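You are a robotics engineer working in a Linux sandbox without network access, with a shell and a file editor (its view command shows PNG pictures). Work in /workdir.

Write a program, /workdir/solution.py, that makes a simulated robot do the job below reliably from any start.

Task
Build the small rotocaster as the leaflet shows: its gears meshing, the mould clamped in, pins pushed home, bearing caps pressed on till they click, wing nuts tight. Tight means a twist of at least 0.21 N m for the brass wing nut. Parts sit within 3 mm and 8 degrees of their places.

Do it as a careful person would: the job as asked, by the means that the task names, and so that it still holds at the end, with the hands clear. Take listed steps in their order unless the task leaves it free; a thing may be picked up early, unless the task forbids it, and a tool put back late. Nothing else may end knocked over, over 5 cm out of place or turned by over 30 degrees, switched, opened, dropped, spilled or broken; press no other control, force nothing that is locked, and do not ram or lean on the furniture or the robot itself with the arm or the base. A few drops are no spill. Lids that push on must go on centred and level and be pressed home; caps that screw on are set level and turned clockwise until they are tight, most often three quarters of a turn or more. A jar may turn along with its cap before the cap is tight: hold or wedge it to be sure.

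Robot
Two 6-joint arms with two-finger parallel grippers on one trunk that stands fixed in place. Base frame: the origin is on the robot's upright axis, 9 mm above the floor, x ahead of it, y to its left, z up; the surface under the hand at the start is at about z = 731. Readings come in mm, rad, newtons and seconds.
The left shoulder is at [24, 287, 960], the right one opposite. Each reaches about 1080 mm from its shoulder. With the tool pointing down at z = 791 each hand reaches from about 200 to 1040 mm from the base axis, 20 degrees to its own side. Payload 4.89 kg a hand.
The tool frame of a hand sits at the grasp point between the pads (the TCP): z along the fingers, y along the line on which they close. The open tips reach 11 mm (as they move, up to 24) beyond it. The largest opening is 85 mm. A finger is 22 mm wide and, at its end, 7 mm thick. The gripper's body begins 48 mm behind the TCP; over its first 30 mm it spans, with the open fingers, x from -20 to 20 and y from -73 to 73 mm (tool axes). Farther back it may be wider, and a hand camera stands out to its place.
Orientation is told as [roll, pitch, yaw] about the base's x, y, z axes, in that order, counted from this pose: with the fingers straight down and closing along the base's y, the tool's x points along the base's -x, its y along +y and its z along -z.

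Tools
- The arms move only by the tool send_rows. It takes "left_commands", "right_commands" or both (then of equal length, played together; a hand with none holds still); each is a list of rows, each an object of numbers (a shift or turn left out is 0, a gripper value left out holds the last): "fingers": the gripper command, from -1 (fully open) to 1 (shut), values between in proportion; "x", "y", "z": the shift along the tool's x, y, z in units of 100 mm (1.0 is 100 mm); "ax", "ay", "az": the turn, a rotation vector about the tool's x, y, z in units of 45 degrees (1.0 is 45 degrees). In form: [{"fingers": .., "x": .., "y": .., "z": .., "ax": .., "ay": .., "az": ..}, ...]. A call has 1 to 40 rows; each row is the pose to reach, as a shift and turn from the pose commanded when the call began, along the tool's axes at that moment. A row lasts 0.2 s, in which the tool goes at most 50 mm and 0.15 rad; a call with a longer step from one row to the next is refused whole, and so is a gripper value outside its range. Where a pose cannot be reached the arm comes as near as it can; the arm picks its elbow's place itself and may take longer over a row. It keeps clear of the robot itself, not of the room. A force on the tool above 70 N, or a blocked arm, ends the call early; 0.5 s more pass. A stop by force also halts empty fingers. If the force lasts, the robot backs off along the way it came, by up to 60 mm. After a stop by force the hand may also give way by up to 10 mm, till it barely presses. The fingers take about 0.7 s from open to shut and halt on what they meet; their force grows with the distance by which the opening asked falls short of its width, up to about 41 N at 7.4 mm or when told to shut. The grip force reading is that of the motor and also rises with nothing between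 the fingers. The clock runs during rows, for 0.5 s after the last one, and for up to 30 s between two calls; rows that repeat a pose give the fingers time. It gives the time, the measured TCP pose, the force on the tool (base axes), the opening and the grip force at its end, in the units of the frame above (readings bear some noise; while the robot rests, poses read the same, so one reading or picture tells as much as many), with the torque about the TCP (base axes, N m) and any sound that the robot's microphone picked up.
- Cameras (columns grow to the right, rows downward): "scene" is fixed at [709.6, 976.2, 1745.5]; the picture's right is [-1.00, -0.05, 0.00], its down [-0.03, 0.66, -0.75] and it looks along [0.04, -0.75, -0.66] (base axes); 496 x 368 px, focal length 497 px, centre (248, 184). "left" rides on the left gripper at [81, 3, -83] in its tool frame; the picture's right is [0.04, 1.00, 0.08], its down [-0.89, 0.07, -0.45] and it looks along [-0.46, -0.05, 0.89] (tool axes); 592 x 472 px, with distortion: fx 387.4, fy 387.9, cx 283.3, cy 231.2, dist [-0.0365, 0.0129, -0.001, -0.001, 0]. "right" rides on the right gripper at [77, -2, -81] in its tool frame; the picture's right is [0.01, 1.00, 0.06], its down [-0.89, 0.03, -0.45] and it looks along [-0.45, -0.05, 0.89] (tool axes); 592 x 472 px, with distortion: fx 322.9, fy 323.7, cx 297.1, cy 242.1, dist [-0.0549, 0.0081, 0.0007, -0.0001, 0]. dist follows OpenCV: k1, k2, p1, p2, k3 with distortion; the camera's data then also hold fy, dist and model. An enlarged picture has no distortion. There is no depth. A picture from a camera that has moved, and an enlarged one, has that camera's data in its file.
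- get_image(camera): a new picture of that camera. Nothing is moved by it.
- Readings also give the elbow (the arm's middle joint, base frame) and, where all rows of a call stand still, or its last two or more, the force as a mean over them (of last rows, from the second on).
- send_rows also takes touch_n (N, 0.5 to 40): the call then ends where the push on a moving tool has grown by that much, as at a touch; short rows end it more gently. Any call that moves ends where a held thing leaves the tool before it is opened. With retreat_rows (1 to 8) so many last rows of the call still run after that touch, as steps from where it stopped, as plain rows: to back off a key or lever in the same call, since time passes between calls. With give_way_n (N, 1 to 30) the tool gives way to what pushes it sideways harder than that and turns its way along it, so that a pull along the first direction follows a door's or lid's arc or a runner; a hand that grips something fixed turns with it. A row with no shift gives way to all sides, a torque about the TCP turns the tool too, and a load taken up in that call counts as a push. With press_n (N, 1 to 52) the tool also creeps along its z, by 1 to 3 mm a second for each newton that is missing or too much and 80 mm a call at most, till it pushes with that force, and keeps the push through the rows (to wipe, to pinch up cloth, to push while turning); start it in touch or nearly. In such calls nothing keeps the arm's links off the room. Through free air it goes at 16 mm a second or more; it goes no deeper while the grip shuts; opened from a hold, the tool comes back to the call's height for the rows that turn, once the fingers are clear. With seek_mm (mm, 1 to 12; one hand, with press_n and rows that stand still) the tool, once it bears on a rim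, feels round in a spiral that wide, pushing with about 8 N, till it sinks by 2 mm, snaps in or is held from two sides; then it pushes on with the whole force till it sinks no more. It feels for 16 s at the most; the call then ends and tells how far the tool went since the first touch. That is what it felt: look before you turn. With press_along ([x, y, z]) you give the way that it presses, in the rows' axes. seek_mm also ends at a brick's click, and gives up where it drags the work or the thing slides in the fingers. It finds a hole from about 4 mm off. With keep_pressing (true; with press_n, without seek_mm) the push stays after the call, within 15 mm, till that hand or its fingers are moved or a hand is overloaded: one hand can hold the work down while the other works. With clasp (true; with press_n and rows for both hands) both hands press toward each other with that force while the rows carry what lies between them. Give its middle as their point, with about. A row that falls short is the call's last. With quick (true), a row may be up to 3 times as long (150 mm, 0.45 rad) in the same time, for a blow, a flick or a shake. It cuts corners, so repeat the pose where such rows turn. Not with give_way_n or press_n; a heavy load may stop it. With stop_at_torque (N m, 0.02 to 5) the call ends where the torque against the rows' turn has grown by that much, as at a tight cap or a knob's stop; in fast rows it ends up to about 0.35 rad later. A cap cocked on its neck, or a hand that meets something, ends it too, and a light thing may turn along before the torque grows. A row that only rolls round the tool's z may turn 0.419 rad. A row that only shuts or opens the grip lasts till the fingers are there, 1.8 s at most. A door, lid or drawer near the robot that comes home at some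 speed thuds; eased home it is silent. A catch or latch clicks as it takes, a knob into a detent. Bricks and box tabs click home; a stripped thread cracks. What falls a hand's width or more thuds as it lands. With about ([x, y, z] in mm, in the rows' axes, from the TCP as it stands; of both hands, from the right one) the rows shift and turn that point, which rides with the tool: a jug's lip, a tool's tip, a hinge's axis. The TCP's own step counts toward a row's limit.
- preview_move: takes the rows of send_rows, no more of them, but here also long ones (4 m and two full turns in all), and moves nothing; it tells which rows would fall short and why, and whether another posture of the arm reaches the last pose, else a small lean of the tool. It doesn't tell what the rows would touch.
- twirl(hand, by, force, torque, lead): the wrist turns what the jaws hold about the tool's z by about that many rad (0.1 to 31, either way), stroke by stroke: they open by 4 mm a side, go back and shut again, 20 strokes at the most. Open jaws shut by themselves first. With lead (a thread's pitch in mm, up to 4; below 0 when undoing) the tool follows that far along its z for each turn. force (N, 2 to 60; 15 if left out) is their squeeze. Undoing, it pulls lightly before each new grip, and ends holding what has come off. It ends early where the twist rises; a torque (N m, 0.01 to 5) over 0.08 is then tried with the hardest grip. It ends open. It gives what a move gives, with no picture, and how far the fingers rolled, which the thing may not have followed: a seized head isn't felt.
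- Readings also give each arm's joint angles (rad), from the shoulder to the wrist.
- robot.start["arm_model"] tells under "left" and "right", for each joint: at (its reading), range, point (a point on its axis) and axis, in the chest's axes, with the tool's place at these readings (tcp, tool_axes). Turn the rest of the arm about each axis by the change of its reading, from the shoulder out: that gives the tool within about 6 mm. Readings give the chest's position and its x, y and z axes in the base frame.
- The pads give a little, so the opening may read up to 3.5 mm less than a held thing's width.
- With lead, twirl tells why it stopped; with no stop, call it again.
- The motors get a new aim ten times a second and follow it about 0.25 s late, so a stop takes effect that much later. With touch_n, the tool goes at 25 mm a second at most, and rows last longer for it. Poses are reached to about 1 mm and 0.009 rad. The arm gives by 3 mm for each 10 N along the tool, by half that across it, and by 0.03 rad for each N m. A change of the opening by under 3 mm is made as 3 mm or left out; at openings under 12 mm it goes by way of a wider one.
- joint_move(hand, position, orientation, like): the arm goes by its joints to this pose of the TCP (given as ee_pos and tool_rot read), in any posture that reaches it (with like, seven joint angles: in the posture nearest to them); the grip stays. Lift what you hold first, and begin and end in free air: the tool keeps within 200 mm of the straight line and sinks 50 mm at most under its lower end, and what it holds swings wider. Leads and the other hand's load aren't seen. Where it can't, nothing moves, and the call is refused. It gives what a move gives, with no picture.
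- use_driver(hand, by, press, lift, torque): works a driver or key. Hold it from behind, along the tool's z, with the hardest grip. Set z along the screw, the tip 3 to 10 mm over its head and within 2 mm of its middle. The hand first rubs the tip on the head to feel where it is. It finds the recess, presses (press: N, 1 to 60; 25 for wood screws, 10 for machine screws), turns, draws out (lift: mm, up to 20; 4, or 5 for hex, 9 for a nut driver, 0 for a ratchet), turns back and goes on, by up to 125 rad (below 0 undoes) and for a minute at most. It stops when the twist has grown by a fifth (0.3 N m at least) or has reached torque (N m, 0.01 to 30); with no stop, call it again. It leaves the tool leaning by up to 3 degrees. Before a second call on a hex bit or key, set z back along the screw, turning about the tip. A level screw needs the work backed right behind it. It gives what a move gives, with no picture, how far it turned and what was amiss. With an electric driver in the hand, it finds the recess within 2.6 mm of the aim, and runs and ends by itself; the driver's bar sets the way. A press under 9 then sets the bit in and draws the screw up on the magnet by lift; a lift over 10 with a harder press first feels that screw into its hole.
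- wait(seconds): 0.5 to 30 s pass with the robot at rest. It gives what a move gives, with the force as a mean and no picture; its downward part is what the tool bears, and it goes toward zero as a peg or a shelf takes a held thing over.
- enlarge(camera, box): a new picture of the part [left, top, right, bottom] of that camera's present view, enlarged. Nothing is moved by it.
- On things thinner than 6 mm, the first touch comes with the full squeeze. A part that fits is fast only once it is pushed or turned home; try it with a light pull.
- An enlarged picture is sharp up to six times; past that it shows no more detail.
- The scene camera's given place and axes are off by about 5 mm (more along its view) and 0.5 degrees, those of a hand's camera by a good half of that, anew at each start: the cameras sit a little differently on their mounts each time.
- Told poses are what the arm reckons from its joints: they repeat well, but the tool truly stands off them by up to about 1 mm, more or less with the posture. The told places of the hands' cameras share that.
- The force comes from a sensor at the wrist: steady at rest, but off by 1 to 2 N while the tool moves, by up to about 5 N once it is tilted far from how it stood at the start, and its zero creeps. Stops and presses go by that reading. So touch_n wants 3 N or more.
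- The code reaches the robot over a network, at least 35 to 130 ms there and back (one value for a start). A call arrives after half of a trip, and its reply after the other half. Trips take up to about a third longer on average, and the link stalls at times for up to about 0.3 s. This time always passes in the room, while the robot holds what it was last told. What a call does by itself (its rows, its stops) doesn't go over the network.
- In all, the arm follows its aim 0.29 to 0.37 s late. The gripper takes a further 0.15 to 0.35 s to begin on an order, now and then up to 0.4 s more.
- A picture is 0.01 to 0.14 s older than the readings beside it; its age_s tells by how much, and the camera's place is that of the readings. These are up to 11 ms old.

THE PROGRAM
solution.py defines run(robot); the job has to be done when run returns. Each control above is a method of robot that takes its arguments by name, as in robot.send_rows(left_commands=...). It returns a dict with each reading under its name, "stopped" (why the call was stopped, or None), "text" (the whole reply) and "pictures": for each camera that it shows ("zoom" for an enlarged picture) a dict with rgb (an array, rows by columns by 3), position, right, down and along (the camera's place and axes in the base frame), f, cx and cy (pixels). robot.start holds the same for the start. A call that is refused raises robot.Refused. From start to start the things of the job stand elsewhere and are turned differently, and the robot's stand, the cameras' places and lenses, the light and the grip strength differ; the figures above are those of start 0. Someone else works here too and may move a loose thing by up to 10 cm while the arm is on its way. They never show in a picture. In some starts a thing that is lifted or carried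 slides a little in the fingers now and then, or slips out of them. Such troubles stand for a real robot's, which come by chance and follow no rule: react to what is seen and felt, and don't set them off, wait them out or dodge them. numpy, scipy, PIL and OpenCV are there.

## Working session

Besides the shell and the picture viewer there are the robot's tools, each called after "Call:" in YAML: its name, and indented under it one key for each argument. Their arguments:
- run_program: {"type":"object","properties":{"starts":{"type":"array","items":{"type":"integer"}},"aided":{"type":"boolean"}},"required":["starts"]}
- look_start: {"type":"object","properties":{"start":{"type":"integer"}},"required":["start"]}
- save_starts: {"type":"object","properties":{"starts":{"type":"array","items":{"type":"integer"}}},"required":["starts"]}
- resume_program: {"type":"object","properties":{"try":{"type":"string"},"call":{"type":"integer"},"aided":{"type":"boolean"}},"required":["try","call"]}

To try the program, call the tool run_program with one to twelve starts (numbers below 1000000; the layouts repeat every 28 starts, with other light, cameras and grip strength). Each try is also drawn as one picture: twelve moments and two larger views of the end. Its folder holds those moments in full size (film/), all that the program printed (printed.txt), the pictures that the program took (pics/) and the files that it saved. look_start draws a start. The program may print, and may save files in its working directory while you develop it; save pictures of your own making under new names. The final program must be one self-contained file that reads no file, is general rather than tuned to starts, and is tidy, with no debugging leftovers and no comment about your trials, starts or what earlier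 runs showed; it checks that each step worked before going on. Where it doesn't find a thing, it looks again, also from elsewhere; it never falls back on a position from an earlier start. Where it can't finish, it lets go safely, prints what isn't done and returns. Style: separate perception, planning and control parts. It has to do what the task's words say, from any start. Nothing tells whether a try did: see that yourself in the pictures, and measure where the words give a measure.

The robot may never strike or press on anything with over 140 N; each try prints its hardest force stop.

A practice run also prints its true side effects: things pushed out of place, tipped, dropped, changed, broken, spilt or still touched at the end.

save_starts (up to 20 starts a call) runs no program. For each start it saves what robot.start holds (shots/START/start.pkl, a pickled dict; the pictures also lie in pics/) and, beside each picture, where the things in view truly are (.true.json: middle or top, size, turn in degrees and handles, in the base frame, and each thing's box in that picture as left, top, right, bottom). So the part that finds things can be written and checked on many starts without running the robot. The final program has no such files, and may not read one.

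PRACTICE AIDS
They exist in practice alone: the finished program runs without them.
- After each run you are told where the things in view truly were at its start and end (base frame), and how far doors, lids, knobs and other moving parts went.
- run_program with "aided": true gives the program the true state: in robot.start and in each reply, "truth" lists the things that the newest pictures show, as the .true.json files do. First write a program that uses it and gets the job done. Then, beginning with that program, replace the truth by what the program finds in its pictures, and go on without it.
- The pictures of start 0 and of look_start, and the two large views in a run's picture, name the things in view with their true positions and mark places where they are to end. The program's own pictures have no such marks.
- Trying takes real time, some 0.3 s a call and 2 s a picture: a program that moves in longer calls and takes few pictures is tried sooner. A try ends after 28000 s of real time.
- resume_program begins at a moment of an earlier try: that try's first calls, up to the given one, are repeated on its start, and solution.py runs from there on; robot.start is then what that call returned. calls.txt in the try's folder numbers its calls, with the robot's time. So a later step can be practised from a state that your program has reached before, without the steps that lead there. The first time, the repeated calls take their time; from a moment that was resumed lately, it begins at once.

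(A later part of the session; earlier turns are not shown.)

```bash
cd /workdir; ls; wc -l src/* dev/*; cat src/00_head.py src/10_geometry.py
```

```text
dev
pics
runs
shots
solution.py
src
start0
tmp
     17 src/00_head.py
    288 src/10_geometry.py
    197 src/20_kit.py
     90 src/30_body.py
    229 src/40_views.py
    245 src/45_search.py
     71 src/48_world.py
    129 src/50_planning.py
    230 src/55_grasps.py
    134 src/60_control.py
      0 dev/__pycache__
     32 dev/cad0.py
    135 dev/cad1.py
     18 dev/cad2.py
     12 dev/cal1.py
      9 dev/cal2.py
     28 dev/col1.py
     20 dev/col2.py
     65 dev/collect1.py
     37 dev/collect2.py
     14 dev/dbg.py
     15 dev/det1.py
     14 dev/ed.py
     16 dev/g1.py
      9 dev/lib.py
     27 dev/mini.py
     14 dev/mont.py
     13 dev/o1.py
     44 dev/plan1.py
     27 dev/sv.py
      7 dev/truth.py
   2186 total
"""Builds the small rotocaster that the leaflet shows.

The file has these parts: geometry, the kit, the robot's body, perception, planning, control and the job.
Lengths are in mm, angles in rad and poses are 4 x 4 matrices.
"""
import itertools
from dataclasses import dataclass, field, replace
from functools import cached_property, lru_cache

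import cv2
import numpy as np
from scipy.optimize import least_squares
from scipy.spatial.transform import Rotation


class Setback(Exception):
    """A step didn't work as planned."""
# ======================================================================================================================
# Geometry
# ======================================================================================================================

X, Y, Z = np.eye(3)
DEG = np.pi / 180


def dot(a, b):
    return np.einsum("...i,...i->...", a, b)


def cross(a, b):
    return a[..., (1, 2, 0)] * b[..., (2, 0, 1)] - a[..., (2, 0, 1)] * b[..., (1, 2, 0)]


def norm(v):
    return np.sqrt(dot(v, v))


def unit(v):
    return v / np.maximum(norm(v), 1e-9)[..., None]


def turn(vector):
    return cv2.Rodrigues(np.array(vector, float))[0]


def turn_vector(rotation):
    return Rotation.from_matrix(rotation).as_rotvec()


def pose(position=(0, 0, 0), rotation=None):
    result = np.eye(4)
    result[:3, 3] = position
    if rotation is not None:
        result[:3, :3] = rotation
    return result


def inverse(frame):
    return pose(-frame[:3, :3].T @ frame[:3, 3], frame[:3, :3].T)


def apply(frame, points):
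    return np.asarray(points, float) @ frame[:3, :3].T + frame[:3, 3]


def shifted(frame, shift):
    return pose(frame[:3, 3] + shift, frame[:3, :3])


def nudged(frame, step, pivot):
    """The frame turned by step[3:6] about the pivot and shifted by step[:3]."""
    rotation = turn(step[3:6])
    return pose(pivot + step[:3] + rotation @ (frame[:3, 3] - pivot), rotation @ frame[:3, :3])


def difference(a, b, point=(0, 0, 0)):
    """The shift of a point that rides with the frame, and the turn, that lead from b to a."""
    return np.r_[apply(a, point) - apply(b, point), turn_vector(a[:3, :3] @ b[:3, :3].T)]


def between(a, b, share):
    return nudged(a, share * difference(b, a), a[:3, 3])


def frame_along(axis):
    """Some right-handed axes whose third is the given one."""
    first = unit(cross(np.eye(3)[np.argmax(np.abs(axis), -1) - 1], axis))
    return np.stack([first, cross(axis, first), axis], -1)


@dataclass
class Boxes:
    """Oriented boxes: centres (n, 3), axes (n, 3, 3) and half sizes (n, 3), each grown by a radius (n)."""
    centres: np.ndarray
    axes: np.ndarray
    halves: np.ndarray
    radii: np.ndarray

    @staticmethod
    def of(solids):
        return Boxes(*(np.array([getattr(s, name) for s in solids]) for name in ("centre", "axes", "half")),
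                     np.zeros(len(solids)))

    @staticmethod
    def capsules(starts, ends, radii):
        starts, ends = np.array(starts, float), np.array(ends, float)
        return Boxes((starts + ends) / 2, frame_along(unit(ends - starts)), np.outer(norm(ends - starts) / 2, Z),
                     np.array(radii, float))

    @staticmethod
    def join(groups):
        return Boxes(*(np.concatenate([getattr(g, name) for g in groups])
                       for name in ("centres", "axes", "halves", "radii")))

    def moved(self, frame):
        return Boxes(apply(frame, self.centres), frame[:3, :3] @ self.axes, self.halves, self.radii)

    @property
    def corners(self):
        signs = np.array(list(itertools.product((-1, 1), repeat=3)))
        return self.centres[:, None] + (signs * (self.halves + self.radii[:, None])[:, None]) @ self.axes.mT

    def reach(self, direction):
        """How far the boxes reach along a direction."""
        return np.max(self.centres @ direction + dot(np.abs(direction @ self.axes), self.halves) + self.radii)

    def local(self, points):
        """The points (m, 3) in the axes of each box: (m, n, 3)."""
        flat = points @ self.axes.transpose(1, 0, 2).reshape(3, -1)
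        return flat.reshape(len(points), len(self.axes), 3) - np.einsum("ni,nij->nj", self.centres, self.axes)

    def crossings(self, eye, points, margin=0.0):
        """The shares of the way from the eye to each point at which it enters and leaves each box."""
        start = self.local(eye[None])
        way = self.local(points) - start
        way[np.abs(way) < 1e-9] = 1e-9
        halves = np.sign(way) * (self.halves + (self.radii + margin)[:, None])
        near, far = (-halves - start) / way, (halves - start) / way
        return (np.maximum(np.maximum(near[..., 0], near[..., 1]), near[..., 2]),
                np.minimum(np.minimum(far[..., 0], far[..., 1]), far[..., 2]), start, way)

    def blocks(self, eye, points, margin=0.0):
        near, far, _, _ = self.crossings(eye, points, margin)
        return ((near < far) & (near > 0) & (near < 1)).any(1)

    def gap(self, other, limit=30.0):
        """A lower bound on the distance to other boxes (below zero where they overlap), at most the limit."""
        spans = [np.einsum("nij,nj->ni", np.abs(b.axes), b.halves) + b.radii[:, None] for b in (self, other)]
        offsets = other.centres[None] - self.centres[:, None]
        i, j = np.nonzero((np.abs(offsets) < spans[0][:, None] + spans[1][None] + limit).all(-1))
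        if not len(i):
            return limit
        a, b = self.axes[i].transpose(0, 2, 1), other.axes[j].transpose(0, 2, 1)
        crossed = cross(a[:, :, None], b[:, None]).reshape(-1, 9, 3) + 1e-7 * a[:, :1]
        lines = unit(np.concatenate([a, b, crossed, offsets[i, j, None] + 1e-7], 1))
        apart = np.abs(dot(lines, offsets[i, j, None]))
        for boxes, k in ((self, i), (other, j)):
            apart -= dot(np.abs(lines @ boxes.axes[k]), boxes.halves[k, None]) + boxes.radii[k, None]
        return min(limit, apart.max(1).min())


@dataclass
class Solid:
    """A box, or a rod along its third axis. With no material it is a cut; a rough one has no edges to go by."""
    centre: np.ndarray
    axes: np.ndarray
    half: np.ndarray
    material: str
    rounding: float = 0.0
    is_rod: bool = False
    is_rough: bool = False


def box(xs, ys, zs, material=None, rounding=0.0, rotation=np.eye(3)):
    """A box between the given bounds; a single number is a width about zero."""
    bounds = np.array([(-v / 2, v / 2) if np.isscalar(v) else sorted(v) for v in (xs, ys, zs)], float)
    return Solid(bounds.mean(1), rotation, np.ptp(bounds, axis=1) / 2, material, rounding)


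def rod(start, along, length, diameter, material=None, rounding=0.0):
    half = np.array([diameter, diameter, length], float) / 2
    return Solid(np.array(start, float) + along * length / 2, frame_along(along), half, material, rounding, True)


def rough(solid):
    return replace(solid, is_rough=True)


class Shape:
    """A rigid shape made of solids and cuts, with samples of its edges and of its faces."""

    def __init__(self, solids, scale=1.0, spacing=3.0):
        self.solids = [replace(s, centre=s.centre * scale, half=s.half * scale) for s in solids]
        self.spacing = spacing * scale
        self.all = Boxes.of(self.solids)
        self.boxes = Boxes.of([s for s in self.solids if s.material])
        self.is_rod = np.array([s.is_rod for s in self.solids])
        self.is_cut = np.array([s.material is None for s in self.solids])
        self.high = np.array([self.boxes.reach(axis) for axis in np.eye(3)])
        self.low = -np.array([self.boxes.reach(-axis) for axis in np.eye(3)])
        self.centre = (self.low + self.high) / 2
        self.radius = norm(self.high - self.low) / 2
        self.corners = np.array(list(itertools.product(*zip(self.low, self.high))))
        self.edges = self._sample_edges()
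        self.flanks = self._sample_flanks()
        self.faces = self._sample_faces()
        materials, counts = np.unique(self.faces[2], return_counts=True)
        self.material = str(materials[counts.argmax()])

    def contains(self, points, material=None):
        local = np.abs(self.all.local(points))
        halves = self.all.halves + 0.01
        inside = (local < halves).all(-1) & (~self.is_rod | (norm(local[..., :2]) < halves[:, 0]))
        counted = [s.material == material for s in self.solids] if material else ~self.is_cut
        return inside[:, counted].any(1) & ~inside[:, self.is_cut].any(1)

    def blocks(self, eye, points):
        """For each point, whether the shape lies between it and the eye."""
        near, far, start, way = self.all.crossings(eye, points, 0.02 * self.is_cut)
        if self.is_rod.any():
            s, w = start[:, self.is_rod, :2], way[:, self.is_rod, :2]
            middle, radii = -dot(s, w) / dot(w, w), self.all.halves[self.is_rod, 0]
            chord = np.sqrt(np.maximum(middle ** 2 - (dot(s, s) - radii ** 2) / dot(w, w), 0))
            near[:, self.is_rod] = np.maximum(near[:, self.is_rod], middle - chord)
            far[:, self.is_rod] = np.minimum(far[:, self.is_rod], middle + chord)
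        stops = np.where(self.is_cut, far, near) + 1e-6
        ray, solid = np.nonzero((near < far) & (stops > 0) & (stops < 1))
        inside = (near[ray] < stops[ray, solid, None]) & (stops[ray, solid, None] < far[ray])
        blocked = np.zeros(len(points), bool)
        blocked[ray[inside[:, ~self.is_cut].any(1) & ~inside[:, self.is_cut].any(1)]] = True
        return blocked

    def _steps(self, half, spacing):
        count = max(1, round(2 * half / spacing))
        return ((np.arange(count) + 0.5) / count * 2 - 1) * half

    def _ring(self, solid, spacing):
        count = max(12, round(2 * np.pi * solid.half[0] / spacing))
        angles = (np.arange(count) + 0.5) / count * 2 * np.pi
        return np.c_[np.cos(angles), np.sin(angles)] @ solid.axes.T[:2]

    def _sample_edges(self):
        """Rows of point, the normals of the two faces that meet there, and rounding, on all outward edges."""
        rows = []
        for solid in (s for s in self.solids if not s.is_rough):
            axes = solid.axes.T
            if solid.is_rod:
                for end, out in itertools.product((-1, 1), self._ring(solid, self.spacing / 2)):
                    point = solid.centre + end * solid.half[2] * axes[2] + solid.half[0] * out
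                    rows.append(np.r_[point, out, axes[2], solid.rounding])
                continue
            for (i, j, k), a, b in itertools.product(((0, 1, 2), (1, 2, 0), (2, 0, 1)), (-1, 1), (-1, 1)):
                middle = solid.centre + a * solid.half[i] * axes[i] + b * solid.half[j] * axes[j]
                for step in self._steps(solid.half[k] - solid.rounding, min(self.spacing, max(2, solid.half[k] / 2))):
                    rows.append(np.r_[middle + step * axes[k], axes[i], axes[j], solid.rounding])
        rows = np.array(rows)
        signs = np.array(list(itertools.product((-1, 1), repeat=2)))
        filled = np.array([self.contains(rows[:, :3] + 0.1 * (a * rows[:, 3:6] + b * rows[:, 6:9])) for a, b in signs])
        outward = -signs[filled.argmax(0)]
        rows[:, 3:6] *= outward[:, :1]
        rows[:, 6:9] *= outward[:, 1:]
        return rows[filled.sum(0) == 1]

    def _sample_flanks(self):
        """Rows of point on the axis, axis and signed radius, for the outlines of rods."""
        rows = [np.r_[s.centre + step * s.axes[:, 2], s.axes[:, 2], side * s.half[0]]
                for s in self.solids if s.is_rod and s.material and s.half[2] > 1.5 and not s.is_rough
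                for step in self._steps(s.half[2] - s.rounding, min(self.spacing, s.half[2] / 1.5))
                for side in (-1, 1)]
        return np.array(rows).reshape(-1, 7)

    def _sample_faces(self):
        """Points, normals and materials on the outer faces."""
        samples = []
        for solid in (s for s in self.solids if s.material):
            axes, spacing = solid.axes.T, 1.5 * self.spacing
            if solid.is_rod:
                samples += [(solid.centre + step * axes[2] + solid.half[0] * out, out, solid.material)
                            for out in self._ring(solid, spacing)[::2] for step in self._steps(solid.half[2], spacing)]
                continue
            for (i, j, k), side in itertools.product(((0, 1, 2), (1, 2, 0), (2, 0, 1)), (-1, 1)):
                middle = solid.centre + side * solid.half[k] * axes[k]
                samples += [(middle + a * axes[i] + b * axes[j], side * axes[k], solid.material)
                            for a in self._steps(solid.half[i], spacing) for b in self._steps(solid.half[j], spacing)]
        points, normals, materials = map(np.array, zip(*samples))
        bare = self.contains(points - 0.1 * normals) & ~self.contains(points + 0.1 * normals)
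        return points[bare], normals[bare], materials[bare]

    def outline(self, eye):
        """Points, tangents and outward directions of the edges that face an eye given in the shape's frame."""
        points, first, second, rounding = np.split(self.edges, (3, 6, 9), axis=1)
        sight = unit(eye - points)
        facing = np.c_[dot(first, sight), dot(second, sight)]
        tangents = cross(first, second)
        sideways = unit(cross(tangents, sight))
        sideways *= np.sign(dot(sideways, first + second))[:, None]
        outward = np.where(facing.min(1, keepdims=True) > 0, unit(first + second), sideways)
        points = points + rounding * (outward - first - second)
        keep = (facing.max(1) > 0.05) & (np.abs(dot(tangents, sight)) < 0.95)
        centres, axes, radii = np.split(self.flanks, (3, 6), axis=1)
        across = cross(axes, unit(eye - centres))
        broadside = norm(across) > 0.3
        across = unit(across)
        return (np.r_[points[keep], (centres + radii * across)[broadside]], np.r_[tangents[keep], axes[broadside]],
                np.r_[(outward * (0.15 + rounding * 0.5))[keep], (0.15 * np.sign(radii) * across)[broadside]])wc: dev/__pycache__: Is a directory
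```

```bash
cd /workdir; cat src/20_kit.py src/30_body.py
```

```text
# ======================================================================================================================
# The kit
# ======================================================================================================================
# Each part is drawn as it stands in the machine: x along the base toward the crank, y toward the gears, z up.

SIDES = (1, -1)
HALF_TURN = turn(np.pi * Z)
FLIPS = (HALF_TURN, turn(np.pi * X), turn(np.pi * Y))
ON_SIDE, ON_END = turn(np.pi / 2 * X), turn(np.pi / 2 * Y)


@dataclass
class Pinch:
    """A place where the pads can hold a part: its middle, the line of closing, the width, and how poor it is."""
    point: tuple
    axis: np.ndarray
    width: float
    cost: float = 0.0


@dataclass
class Kind:
    """A kind of part: alike lists the turns that leave it the same, fallen the other ways in which it can lie."""
    count: int
    solids: list
    pinches: list
    alike: tuple = ()
    fallen: tuple = ()
    spacing: float = 3.0


def both_sides(make):
    return [item for side in SIDES for item in make(side)]


KIT = {
    "rest": Kind(
        2, [box(18, 156, (0, 108.8), "orange", 1.2)],
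        [Pinch((0, y, 96), X, 18, abs(y) / 40) for y in (0, 30, -30, 62, -62)],
        FLIPS, (ON_SIDE, ON_END), 6),
    "base": Kind(
        1, [box(340, 190, (0, 20), "pine", 0.8)] + both_sides(lambda s: [
            box((124 * s, 166 * s), 88, (20, 54), "pine", 0.8), box((135.5 * s, 154.5 * s), 57, (20, 54)),
            rod((124 * s, 0, 41), s * X, 42, 9), box((40.5 * s, 59.5 * s), 157, (8, 20)),
            rod((145 * s, 36.3, 54), Z, 0.3, 8, "steel"), rod((145 * s, -36.3, 54), Z, 0.3, 8, "steel")]),
        [Pinch((145, y, 41), X, 42, abs(y) / 60) for y in (0, 30, -30)],
        (HALF_TURN,), (), 6),
    "upright": Kind(
        2, [box(18, 56, (0, 116), "pine", 1.2), box(18, 11, (105, 116), None, 1.2), rod((-9, 0, 21.6), X, 18, 9)]
        + both_sides(lambda s: [rod((0, 18 * s, 116), Z, 10, 6, "beech", 1.5)]),
        [Pinch((0, 0, 100), Y, 56), Pinch((0, 0, 94), X, 18, 0.2)]
        + both_sides(lambda s: [Pinch((0, 16 * s, 100), X, 18, 0.6)]),
        (HALF_TURN,), (ON_SIDE, ON_END)),
    "inner frame": Kind(
        1, [box(140, 108, (0, 12), "beech", 0.8), box(88, 52, (4, 12)),
            rod((0, -54, 12), -Y, 28, 8, "steel"), rod((0, 54, 12), Y, 46.5, 8, "steel"),
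            rough(rod((0, 100.5, 12), Y, 5, 13, "brass")), rough(rod((0, 105.5, 12), Y, 2.5, 22, "brass"))]
        + both_sides(lambda s: [
            box(140, (40 * s, 54 * s), (12, 24), "beech", 0.8), box((56 * s, 70 * s), 80, (12, 24), "beech", 0.8),
            rod((0, 54 * s, 12), s * Y, 9, 16, "steel"), rod((0, 47 * s, 24), Z, 47.4, 6, "steel", 1)]),
        both_sides(lambda s: [Pinch((63 * s, 0, 20), X, 14), Pinch((26 * s, 47, 20), Y, 14, 1.5),
                              Pinch((26 * s, -47, 20), Y, 14, 2)]),
        spacing=4),
    "outer frame": Kind(
        1, [box((156, 176), 8, (8, 16), "steel", 0.5), rough(box((-118, -110), (-10, 103), (1.2, 22.8), "black")),
            rod((-110, 92.7, 12), X, 86, 6, "steel"), rod((-24, 92.7, 12), X, 10, 12, "brass"),
            rough(rod((-14, 92.7, 12), X, 2.5, 22, "brass")), rough(rod((-11.5, 92.7, 12), X, 5, 13, "brass")),
            box((-97, -87), (80, 100), (5, 19), "steel", 0.5), box((-45, -35), (80, 100), (5, 19), "steel", 0.5)]
        + both_sides(lambda s: [
            box(210, (64 * s, 80 * s), (0, 24), "pine", 0.8), box((89 * s, 105 * s), 128, (0, 24), "pine", 0.8),
            box(9, (64 * s, 80 * s), (7.7, 24), None, 0.8), rod((105 * s, 0, 12), s * X, 51, 10, "steel"),
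            rod((127 * s, 0, 12), s * X, 8, 18, "steel"), rod((15, 72 * s, 24), Z, 10, 6, "beech", 1.5),
            rod((-15, 72 * s, 24), Z, 10, 6, "beech", 1.5)]),
        [Pinch((14, 72, 12), Y, 16), Pinch((0, -72, 12), Y, 16, 0.3)]
        + both_sides(lambda s: [Pinch((97, 24 * s, 12), X, 16, 2)]),
        spacing=4),
    "mould": Kind(
        1, [box(86, 50, (0, 46), "white", 1), rod((43, 0, 23), X, 8, 17.5, "black", 1)],
        [Pinch((x, 0, 36), Y, 50, abs(x) / 40) for x in (0, 18, -18, 31, -31)] + [Pinch((0, 14, 23), Z, 46, 1)],
        FLIPS[1:2], (ON_SIDE, ON_END.T)),
    "clamp bar": Kind(
        1, [box(20, 120, (0, 12), "beech", 0.8)] + both_sides(lambda s: [rod((0, 47 * s, 0), Z, 12, 7.7)]),
        [Pinch((0, y, 6), X, 20, abs(y) / 30) for y in (0, 25, -25)] + [Pinch((0, 0, 6), Z, 12, 1)],
        FLIPS, (ON_END,)),
    "crank": Kind(
        1, [box((0, 22), (-72, 12), 22, "black", 0.8), box((0, 18), 9.4, 9.4),
            rod((22, -60, 0), X, 34, 18, "orange", 3)],
        [Pinch((11, -39.5, 0), X, 22), Pinch((36, -60, 0), Y, 18, 1)],
        (), (FLIPS[1], ON_END.T)),
    "long cap": Kind(
        2, [box(18, 56, (0, 16), "blue", 0.6)] + both_sides(lambda s: [rod((0, 18 * s, 0), Z, 16, 7)]),
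        [Pinch((0, 0, 8), Y, 56), Pinch((0, 0, 8), X, 18, 0.3)],
        FLIPS, (ON_END, ON_SIDE), 2),
    "short cap": Kind(
        2, [box(44, 16, (0, 16), "yellow", 0.6)] + both_sides(lambda s: [rod((15 * s, 0, 0), Z, 16, 7)]),
        [Pinch((0, 0, 8), X, 44), Pinch((0, 0, 8), Y, 16, 0.3)],
        FLIPS, (ON_SIDE, ON_END), 2),
    "pin": Kind(
        2, [box((0, 26), 18, 18, "red", 2), rod((0, 0, 0), -X, 40, 8, "beech", 2)],
        [Pinch((14, 0, 0), Y, 18)],
        (ON_SIDE, FLIPS[1], ON_SIDE.T), (ON_END,), 2),
    "wing nut": Kind(
        2, [rod((0, 0, 0), Z, 7, 13.8, "brass", 1), rod((0, 0, 0), Z, 7, 6.6)]
        + both_sides(lambda s: [box((9.3 * s, 14.2 * s), 3.4, (9, 15), "brass", 0.3),
                                rough(box((5.9 * s, 12.3 * s), 3.4, (2, 13), "brass", 0, turn(0.6 * s * Y)))]),
        [Pinch((0, 0, 4), Y, 13.8)],
        (HALF_TURN,), (), 1.2),
}


@lru_cache(maxsize=64)
def shape_of(name, scale):
    return Shape(KIT[name].solids, scale, KIT[name].spacing)


@dataclass(eq=False)
class Part:
    """One part of the kit, where it is believed to be."""
    name: str
    scale: float
    pose: np.ndarray

    @property
    def kind(self):
        return KIT[self.name]

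    @property
    def shape(self):
        return shape_of(self.name, round(self.scale, 4))

    @property
    def centre(self):
        return apply(self.pose, self.shape.centre)

    @property
    def corners(self):
        return apply(self.pose, self.shape.corners)

    @property
    def boxes(self):
        return self.shape.boxes.moved(self.pose)

    def at(self, frame):
        return replace(self, pose=frame)

    def same_poses(self, frame):
        """The poses in which the part looks as it does in the given one."""
        middle = self.shape.solids[0].centre
        return [frame] + [frame @ pose(middle - rotation @ middle, rotation) for rotation in self.kind.alike]

    def nearest_pose(self, frame):
        return max(self.same_poses(frame), key=lambda same: np.sum(same[:3, :3] * self.pose[:3, :3]))

    def offset_from(self, frame):
        return difference(self.pose, self.nearest_pose(frame), self.shape.centre)

    def blocks(self, eye, points):
        """For each point, whether the part lies between it and the eye."""
        way, middle = points - eye, self.centre - eye
        near = norm(np.clip(way @ middle / dot(way, way), 0, 1)[:, None] * way - middle) < self.shape.radius
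        if near.any():
            back = inverse(self.pose)
            near[near] = self.shape.blocks(apply(back, eye), apply(back, points[near]))
        return near


@dataclass(eq=False)
class Seat:
    """Where a part goes on its host, along which of its own axes it goes in, and over what depth it is guided."""
    name: str
    host: str
    position: tuple
    depth: float
    way: np.ndarray = field(default_factory=lambda: -Z)
    rotation: np.ndarray = field(default_factory=lambda: np.eye(3))

    def frame(self, host):
        return host.pose @ pose(np.multiply(self.position, host.scale), self.rotation)

    def direction(self, host):
        return self.frame(host)[:3, :3] @ self.way


# The leaflet's steps, in its order.
SEATS = [
    *(Seat("upright", "base", (145 * s, 0, 20), 34) for s in SIDES),
    Seat("pin", "base", (166, 0, 41), 40, -X), Seat("pin", "base", (-166, 0, 41), 40, -X, HALF_TURN),
    *(Seat("rest", "base", (50 * s, 0, 8), 12) for s in SIDES),
    Seat("outer frame", "base", (0, 0, 118), 16),
    *(Seat("long cap", "upright", (0, 0, 116), 10) for s in SIDES),
    Seat("inner frame", "outer frame", (0, 0, 0), 21),
    *(Seat("short cap", "outer frame", (0, -72 * s, 24), 10) for s in SIDES),
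    Seat("mould", "inner frame", (0, 0, 4), 8),
    Seat("clamp bar", "inner frame", (0, 0, 50), 21.4),
    *(Seat("wing nut", "inner frame", (0, -47 * s, 62), 9.4) for s in SIDES),
    Seat("crank", "outer frame", (158, 0, 12), 18, -X),
]
# ======================================================================================================================
# The robot's body
# ======================================================================================================================

HANDS = {"left": 1, "right": -1}
WIDEST = 85.2
UPPER_ARM, FOREARM, WRIST_OFFSET, WRIST_LINK, HAND_LENGTH = 425, 392, 134, 100, 242
ROLL_LIMIT = 2.97


def tip_reach(width):
    """How far the finger tips reach beyond the TCP at an opening."""
    return np.sqrt(57.5 ** 2 - (width / 2 - 5.6) ** 2) - 33.5


def finger_link(side, start, end, breadth, thickness):
    start, end = (np.array([0, side * y, z]) for y, z in (start, end))
    along = unit(end - start)
    return Solid((start + end) / 2, np.c_[X, cross(along, X), along],
                 np.array([breadth, thickness, norm(end - start) + thickness / 2]) / 2, "black")


@lru_cache(maxsize=None)
def gripper_boxes(width):
    """The gripper at a whole-numbered opening, in the tool's frame."""
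    tip, pad = tip_reach(width), width / 2
    knuckle = (57.6 + 0.072 * width, -61 - 0.3 * width)
    return Boxes.of(both_sides(lambda s: [
        box(22, (s * pad, s * (pad + 7.5)), (tip - 37.5, tip)),
        box(15, (s * (pad + 7), s * (pad + 14)), (tip - 42, tip - 5.5)),
        box(27, (s * (pad + 2), s * (pad + 33)), (tip - 57, tip - 41)),
        finger_link(s, (13.2, -77), (pad + 7.6, tip - 44), 39, 12),
        finger_link(s, (pad + 26.5, tip - 50), knuckle, 27, 12),
        finger_link(s, (30, -84), knuckle, 27, 14)]) + [
        box(40, 48, (-62, -48)), box((-34, 34), 84, (-100, -60)), box(76, 76, (-150, -100)),
        box((-58, -30), 38, (-121, -81)), box((68, 106), 38, (-116, -74)), box((30, 90), 24, (-135, -95))])


def tool_down(position, roll=0.0, pitch=0.0, yaw=0.0):
    """The tool's pose for angles as the robot tells them."""
    return pose(position, turn(yaw * Z) @ turn(pitch * Y) @ turn(roll * X) @ np.diag([-1.0, 1, -1]))


class ArmModel:
    """The kinematics of one arm, with its elbow up. Its methods but links take one pose or an array of them."""

    def __init__(self, hand, start):
        self.side = HANDS[hand]
        self.root = np.add(start["chest position"], start["arm_model"][hand]["point"][0])

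    def _wrist(self, position, pointing):
        """The wrist, the arm's heading, its sideways direction and the fifth axis, shortened near the singularity."""
        wrist = position - HAND_LENGTH * pointing - self.root
        swing = np.arcsin(WRIST_OFFSET / np.maximum(norm(wrist[..., :2]), WRIST_OFFSET))
        angle = (np.arctan2(wrist[..., 1], wrist[..., 0]) + self.side * swing)[..., None]
        ahead, aside = np.cos(angle) * X + np.sin(angle) * Y, np.cos(angle) * Y - np.sin(angle) * X
        return wrist, ahead, aside, cross(pointing, aside)

    def tool(self, position, pointing, roll):
        """The tool's pose that points a given way with a given roll of the last joint."""
        back = -unit(self._wrist(position, pointing)[3])
        return pose(position, np.stack([back, cross(pointing, back), pointing], 1) @ turn(roll * Z))

    def roll(self, tool):
        fifth = self._wrist(tool[..., :3, 3], tool[..., :3, 2])[3]
        return np.arctan2(dot(tool[..., :3, 1], fifth), -dot(tool[..., :3, 0], fifth))

    def slack(self, tool):
        """How much farther the arm could stretch; below zero where it can't take the pose."""
        pointing = tool[..., :3, 2]
        wrist, ahead, _, fifth = self._wrist(tool[..., :3, 3], pointing)
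        bend = wrist - WRIST_LINK * unit(fifth)
        span = np.hypot(dot(bend, ahead), bend[..., 2])
        sound = ((norm(fifth) > 0.45) & (dot(unit(fifth), Z) > -0.8) & (pointing[..., 2] < 0.02) & (span > 260)
                 & (dot(bend, ahead) > 130) & (np.abs(self.roll(tool)) < ROLL_LIMIT))
        return np.where(sound, UPPER_ARM + FOREARM - 6 - span, -np.inf)

    def links(self, tool):
        pointing = tool[:3, 2]
        wrist, ahead, aside, fifth = self._wrist(tool[:3, 3], pointing)
        inward = -self.side * aside
        bend = wrist - WRIST_LINK * unit(fifth) - WRIST_OFFSET * inward
        rise = np.arctan2(bend[2], bend @ ahead) + np.arccos(
            min(1, (UPPER_ARM ** 2 + bend @ bend - FOREARM ** 2) / (2 * UPPER_ARM * norm(bend))))
        elbow = UPPER_ARM * (np.cos(rise) * ahead + np.sin(rise) * Z)
        ends = self.root + np.array([
            (138 * inward, elbow + 138 * inward), (elbow + 160 * inward, elbow), (elbow, bend),
            (bend - 20 * inward, bend + WRIST_OFFSET * inward), (wrist - 125 * unit(fifth), wrist),
            (wrist - 25 * pointing, wrist + 80 * pointing)])
        return Boxes.capsules(ends[:, 0], ends[:, 1], (62, 62, 48, 44, 44, 44))
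```

```bash
cd /workdir; cat src/40_views.py src/48_world.py
```

```text
# ======================================================================================================================
# Perception: pictures, and fitting the parts' edges to them
# ======================================================================================================================

@dataclass(eq=False)
class Camera:
    """What is learnt of a camera: its shift and turn from its told place, and how it shows white and the table."""
    error: np.ndarray = field(default_factory=lambda: np.zeros(6))
    white: np.ndarray = None
    table: np.ndarray = None

    @property
    def frame(self):
        return pose(self.error[:3], turn(self.error[3:]))


def camera_frame(picture):
    left, _, right = np.linalg.svd(np.c_[picture["right"], picture["down"], picture["along"]])
    return pose(picture["position"], left @ right)


def sample(image, pixels):
    """The image's values at an (n, 2) list of pixels."""
    grid = np.zeros((len(pixels) // 512 + 1, 512, 2), np.float32)
    grid.reshape(-1, 2)[:len(pixels)] = pixels
    values = cv2.remap(image, grid, None, cv2.INTER_LINEAR, borderMode=cv2.BORDER_REPLICATE)
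    return values.reshape(-1, *image.shape[2:])[:len(pixels)]


class View:
    """An undistorted picture with its camera's place, and the robot's links that may hide things in it."""

    def __init__(self, picture, camera, screens):
        self.rgb = np.asarray(picture["rgb"], np.uint8)
        self.size = np.array(self.rgb.shape[1::-1])
        self.focal = picture["f"]
        self.middle = np.array([picture["cx"], picture["cy"]]) - 0.5
        self.told = camera_frame(picture)
        self.camera = camera
        self.screens = screens
        self.likenesses = {}

    @property
    def frame(self):
        return self.told @ self.camera.frame

    @property
    def eye(self):
        return self.frame[:3, 3]

    @cached_property
    def pyramid(self):
        levels = [cv2.GaussianBlur(self.rgb.astype(np.float32), (0, 0), 0.8)]
        for _ in range(3):
            levels.append(cv2.pyrDown(levels[-1]))
        return levels

    def project(self, points):
        local = apply(inverse(self.frame), points)
        return local[..., :2] / np.maximum(local[..., 2:], 1e-3) * self.focal + self.middle

    def rays(self, pixels):
        return np.c_[(pixels - self.middle) / self.focal, np.ones(len(pixels))] @ self.frame[:3, :3].T

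    def sees(self, points, parts):
        """For each point, whether it is in the picture and hidden neither by the robot nor by the parts."""
        pixels, eye = self.project(points), self.eye
        seen = ((pixels > 2) & (pixels < self.size - 3)).all(1)
        for screen in [self.screens, *parts]:
            if seen.any():
                seen[seen] = ~screen.blocks(eye, points[seen])
        return seen


def visible_edges(view, part, parts, floor):
    """Points and tangents, in the part's frame, of the edges that the view shows, but for those on the table."""
    points, tangents, outward = part.shape.outline(apply(inverse(part.pose), view.eye))
    lifted = apply(part.pose, points + outward)
    seen = lifted[:, 2] > (floor + 1.5 if floor else 1.5 - part.boxes.reach(-Z))
    seen[seen] = view.sees(lifted[seen], {part, *parts})
    return points[seen], tangents[seen]


def measure_edges(view, points, tangents, span):
    """Looks up to span mm to each side of the edges for them in the picture.

    Gives, for each, the normal of the plane of sight in which it was found, the way to that plane and a weight.
    """
    eye, pixels = view.eye, view.project(points)
    along = unit(view.project(points + 0.1 * tangents) - pixels)
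    across = along[:, ::-1] * (1, -1)
    pixels_per_mm = view.focal / np.median(norm(points - eye))
    reach = max(2.5, span * pixels_per_mm)
    level = int(np.clip(np.log2(reach / 6), 0, 3))
    step = 0.7 * 2 ** level
    offsets = np.arange(-int(reach / step) - 2, int(reach / step) + 3) * step
    beside = np.array([-1, 0, 1]) * max(0.4 * pixels_per_mm, 1)
    grid = (pixels[:, None, None] + offsets[:, None, None] * across[:, None, None]
            + beside[:, None] * along[:, None, None])
    profiles = sample(view.pyramid[level], grid.reshape(-1, 2) / 2 ** level).reshape(len(points), -1, 3, 3).mean(2)
    slopes = norm(profiles[:, 2:] - profiles[:, :-2])
    peaks = (slopes[:, 1:-1] >= slopes[:, 2:]) & (slopes[:, 1:-1] > slopes[:, :-2])
    offsets, rows = offsets[2:-2], np.arange(len(points))
    best = (peaks * slopes[:, 1:-1] * np.exp(-1.5 * (offsets / reach) ** 2)).argmax(1)
    before, peak, after = (slopes[rows, best + k] for k in range(3))
    found = offsets[best] + step * np.clip(0.5 * (before - after) / np.minimum(before - 2 * peak + after, -1e-6), -1, 1)
    normals = unit(cross(view.rays(pixels + found[:, None] * across), tangents))
    return normals, dot(normals, eye - points), peaks[rows, best] * peak ** 2 / (peak ** 2 + 10.0 ** 2)


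class Guess:
    """Parts that move as one, and how far they may be from where they are believed: (x, y, z, turns), along axes."""

    def __init__(self, parts, doubt, axes=np.eye(3)):
        self.parts = parts
        self.start = parts[0].pose
        spread = np.kron(np.eye(2), axes)
        self.stiffness = spread @ np.diag(1 / np.square(doubt)) @ spread.T
        self.matched, self.sought = 0.0, 0

    @property
    def pivot(self):
        return self.parts[0].centre

    @property
    def moved(self):
        return difference(self.parts[0].pose, self.start, self.parts[0].shape.centre)

    @property
    def agreement(self):
        """The share of the edges in view that were found where the fit puts them."""
        return self.matched / (self.sought + 4)

    def nudge(self, step):
        pivot = self.pivot
        for part in self.parts:
            part.pose = nudged(part.pose, step, pivot)


def fit(guesses, views, parts, spans, floor=None, cameras=None, scale_doubt=1e-9):
    """Moves the guesses till their edges lie on those in the views, looking ever less far for them.

    The parts may hide them. Cameras, given with their doubts, and the kit's scale can be fitted along with them.
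    """
    cameras = cameras or {}
    place = {unknown: np.arange(6) + 6 * k for k, unknown in enumerate([*guesses, *cameras])}
    size = 6 * len(place) + 1
    first_errors = {camera: camera.error for camera in cameras}
    for count, span in enumerate(spans):
        if count % 3 == 0:
            edges = [(guess, part, part.scale, view, *visible_edges(view, part, parts, floor))
                     for guess in guesses for part in guess.parts for view in views]
        matrix, vector = np.zeros((size, size)), np.zeros(size)
        matrix[-1, -1] = scale_doubt ** -2
        for guess in guesses:
            matrix[np.ix_(place[guess], place[guess])] = guess.stiffness
            vector[place[guess]] = -guess.stiffness @ guess.moved
            guess.matched, guess.sought = 0.0, 0
        for camera, doubt in cameras.items():
            matrix[place[camera], place[camera]] = 1 / np.square(doubt)
            vector[place[camera]] = (first_errors[camera] - camera.error) / np.square(doubt)
        for guess, part, scale, view, points, tangents in edges:
            if len(points) < 3:
                continue
            points, frame = apply(part.pose, points * part.scale / scale), view.frame
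            normals, gaps, weights = measure_edges(view, points, tangents @ part.pose[:3, :3].T, span)
            slopes = [normals, cross(points - guess.pivot, normals), dot(normals, points - part.pose[:3, 3])[:, None]]
            columns = [*place[guess], size - 1]
            if view.camera in cameras:
                slopes += [-normals @ frame[:3, :3], -cross(points - frame[:3, 3], normals) @ frame[:3, :3]]
                columns += list(place[view.camera])
            pixel = norm(part.centre - frame[:3, 3]) / view.focal
            guess.matched += np.sum((np.abs(gaps) < 0.3 + 0.6 * pixel) & (weights > 0.15))
            guess.sought += len(gaps)
            noise = np.hypot(span / 3, 0.4 * pixel)
            weights = weights / (1 + (gaps / noise) ** 2) ** 2 / max(noise, 0.4) ** 2
            slopes = np.hstack(slopes)
            matrix[np.ix_(columns, columns)] += slopes.T @ (slopes * weights[:, None])
            vector[columns] += slopes.T @ (weights * gaps)
        step = np.linalg.solve(matrix, vector)
        for guess in guesses:
            guess.nudge(step[place[guess]])
            for part in guess.parts:
                part.scale *= 1 + round(step[-1], 6)
        for camera in cameras:
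            camera.error = camera.error + step[place[camera]]


def matched_rays(views):
    """Specks that two views share: the views' numbers (n, 2), the rays in the cameras' axes (n, 2, 3) and colours."""
    finder = cv2.SIFT_create(nfeatures=900, contrastThreshold=0.012)
    specks = [finder.detectAndCompute(cv2.cvtColor(view.rgb, cv2.COLOR_RGB2GRAY), None) for view in views]
    pixels = [np.array([speck.pt for speck in found]) - 0.25 for found, _ in specks]
    pairs, rays, colours = [], [], []
    for a, b in itertools.combinations([k for k in range(len(views)) if len(pixels[k]) > 5], 2):
        for best, second in cv2.BFMatcher().knnMatch(specks[a][1], specks[b][1], k=2):
            if best.distance < 0.7 * second.distance:
                ends = ((views[a], pixels[a][best.queryIdx]), (views[b], pixels[b][best.trainIdx]))
                pairs.append((a, b))
                rays.append([np.r_[(pixel - view.middle) / view.focal, 1] for view, pixel in ends])
                colours.append(views[a].pyramid[1][int(ends[0][1][1] / 2), int(ends[0][1][0] / 2)])
    return np.array(pairs), unit(np.array(rays)), np.array(colours)


def calibrate(camera, views):
    """Sets the camera's error so that the rays to shared specks meet, and gives the specks' places and colours."""
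    views = [view for view in views if view.camera is camera]
    pairs, rays, colours = matched_rays(views)
    told = np.array([view.told for view in views])

    def lines(error):
        frames = (told @ pose(error[:3], turn(error[3:])))[pairs]
        return frames[..., :3, 3], np.einsum("nkij,nkj->nki", frames[..., :3, :3], rays)

    def misses(error):
        eyes, ways = lines(error)
        across = unit(eyes[:, 0] - eyes[:, 1])
        planes = cross(across[:, None], ways)
        return 400 * dot(planes[:, 0], ways[:, 1]) / norm(planes).mean(1)

    near = np.abs(misses(camera.error)) < 20
    for noise in (6, 2, 0.7, 0.3):
        camera.error = least_squares(lambda error: misses(error)[near], camera.error, loss="cauchy", f_scale=noise,
                                     x_scale=(1, 1, 1, 0.005, 0.005, 0.005)).x
    eyes, ways = lines(camera.error)
    normal = cross(ways[:, 0], ways[:, 1])
    depth = dot(cross(eyes[:, 1] - eyes[:, 0], ways[:, 1]), normal) / dot(normal, normal)
    good = (np.abs(misses(camera.error)) < 1) & (norm(normal) > 0.15)
    return (eyes[:, 0] + depth[:, None] * ways[:, 0])[good], colours[good]
# ======================================================================================================================
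# Perception: what is known of the table and the parts on it
# ======================================================================================================================

WORK_AREA = (np.array([430.0, -1000]), np.array([1350.0, 1000]))
LEAST_QUALITY = 0.35


class World:
    """The table and the parts. The machine is the base and the parts that have been built onto it."""

    def __init__(self, cameras, views):
        heights = []
        for camera in cameras:
            learn_colours(camera, views)
            specks, colours = calibrate(camera, views)
            heights.extend(specks[likeness(colours, camera, "table") > 0.5, 2])
        self.floor = np.percentile(heights, 22)
        self.table = TableMap(WORK_AREA, self.floor, views, [])
        bases = [entry for scale in (0.95, 1.03) for entry in find(
            Part("base", scale, np.eye(4)), 1, self.floor, WORK_AREA, views, [], self.is_on_table, scale_doubt=0.02)]
        if not bases:
            raise Setback("the base wasn't seen")
        self.base = max(bases, key=lambda entry: entry[0])[1]
        self.base.pose = max(self.base.same_poses(self.base.pose), key=lambda frame: frame[1, 0])
        self.parts, self.machine = [self.base], [self.base]
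        self.recognise(views)
        guesses = [Guess([part], (5, 5, 3, 1e-5, 1e-5, 0.1)) for part in self.parts]
        fit(guesses, views, self.parts, (3, 2, 2, 1.5, 1.2, 1), scale_doubt=0.01,
            cameras={camera: (2, 2, 2, 0.004, 0.004, 0.004) for camera in cameras})
        self.floor = np.median([-part.boxes.reach(-Z) for part in self.parts])
        self.recognise(views, fallen=True)
        self.table = TableMap(WORK_AREA, self.floor, views, self.parts)

    @property
    def scale(self):
        return self.base.scale

    def named(self, name):
        return [part for part in self.parts if part.name == name]

    def loose(self, name=None):
        return [part for part in self.parts if part not in self.machine and name in (None, part.name)]

    def missing(self):
        return [name for name, kind in KIT.items() if len(self.named(name)) < kind.count]

    def is_on_table(self, part):
        return self.table.holds(part.centre)

    def recognise(self, views, area=WORK_AREA, fallen=False, level=0.0):
        """Adds those of the missing parts that the views show, lying at a level above the table."""
        for name in self.missing():
            attitudes = (np.eye(3), *KIT[name].fallen * fallen)
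            blank, count = Part(name, self.scale, np.eye(4)), KIT[name].count - len(self.named(name))
            for quality, part in find(blank, count, self.floor + level, area, views, self.parts, self.is_on_table,
                                      attitudes):
                trace("found", name, round(quality, 2), part.centre)
                apart = all(part.boxes.gap(other.boxes) > -3 for other in self.parts)
                if quality > LEAST_QUALITY and apart and name in self.missing():
                    self.parts.append(part)

    def host(self, seat):
        """The part of the machine that bears the seat; of two alike, the one that was built on in the same turn."""
        hosts = [part for part in self.machine if part.name == seat.host]
        return hosts[[other for other in SEATS if other.name == seat.name].index(seat) % len(hosts)]

    def obstacles(self, without=(), with_table=True):
        level = self.floor if with_table else self.floor - 100
        return Boxes.join([Boxes.of([box((300, 1500), 2400, (level - 100, level)), *self.table.strangers])]
                          + [part.boxes for part in self.parts if part not in without])
```

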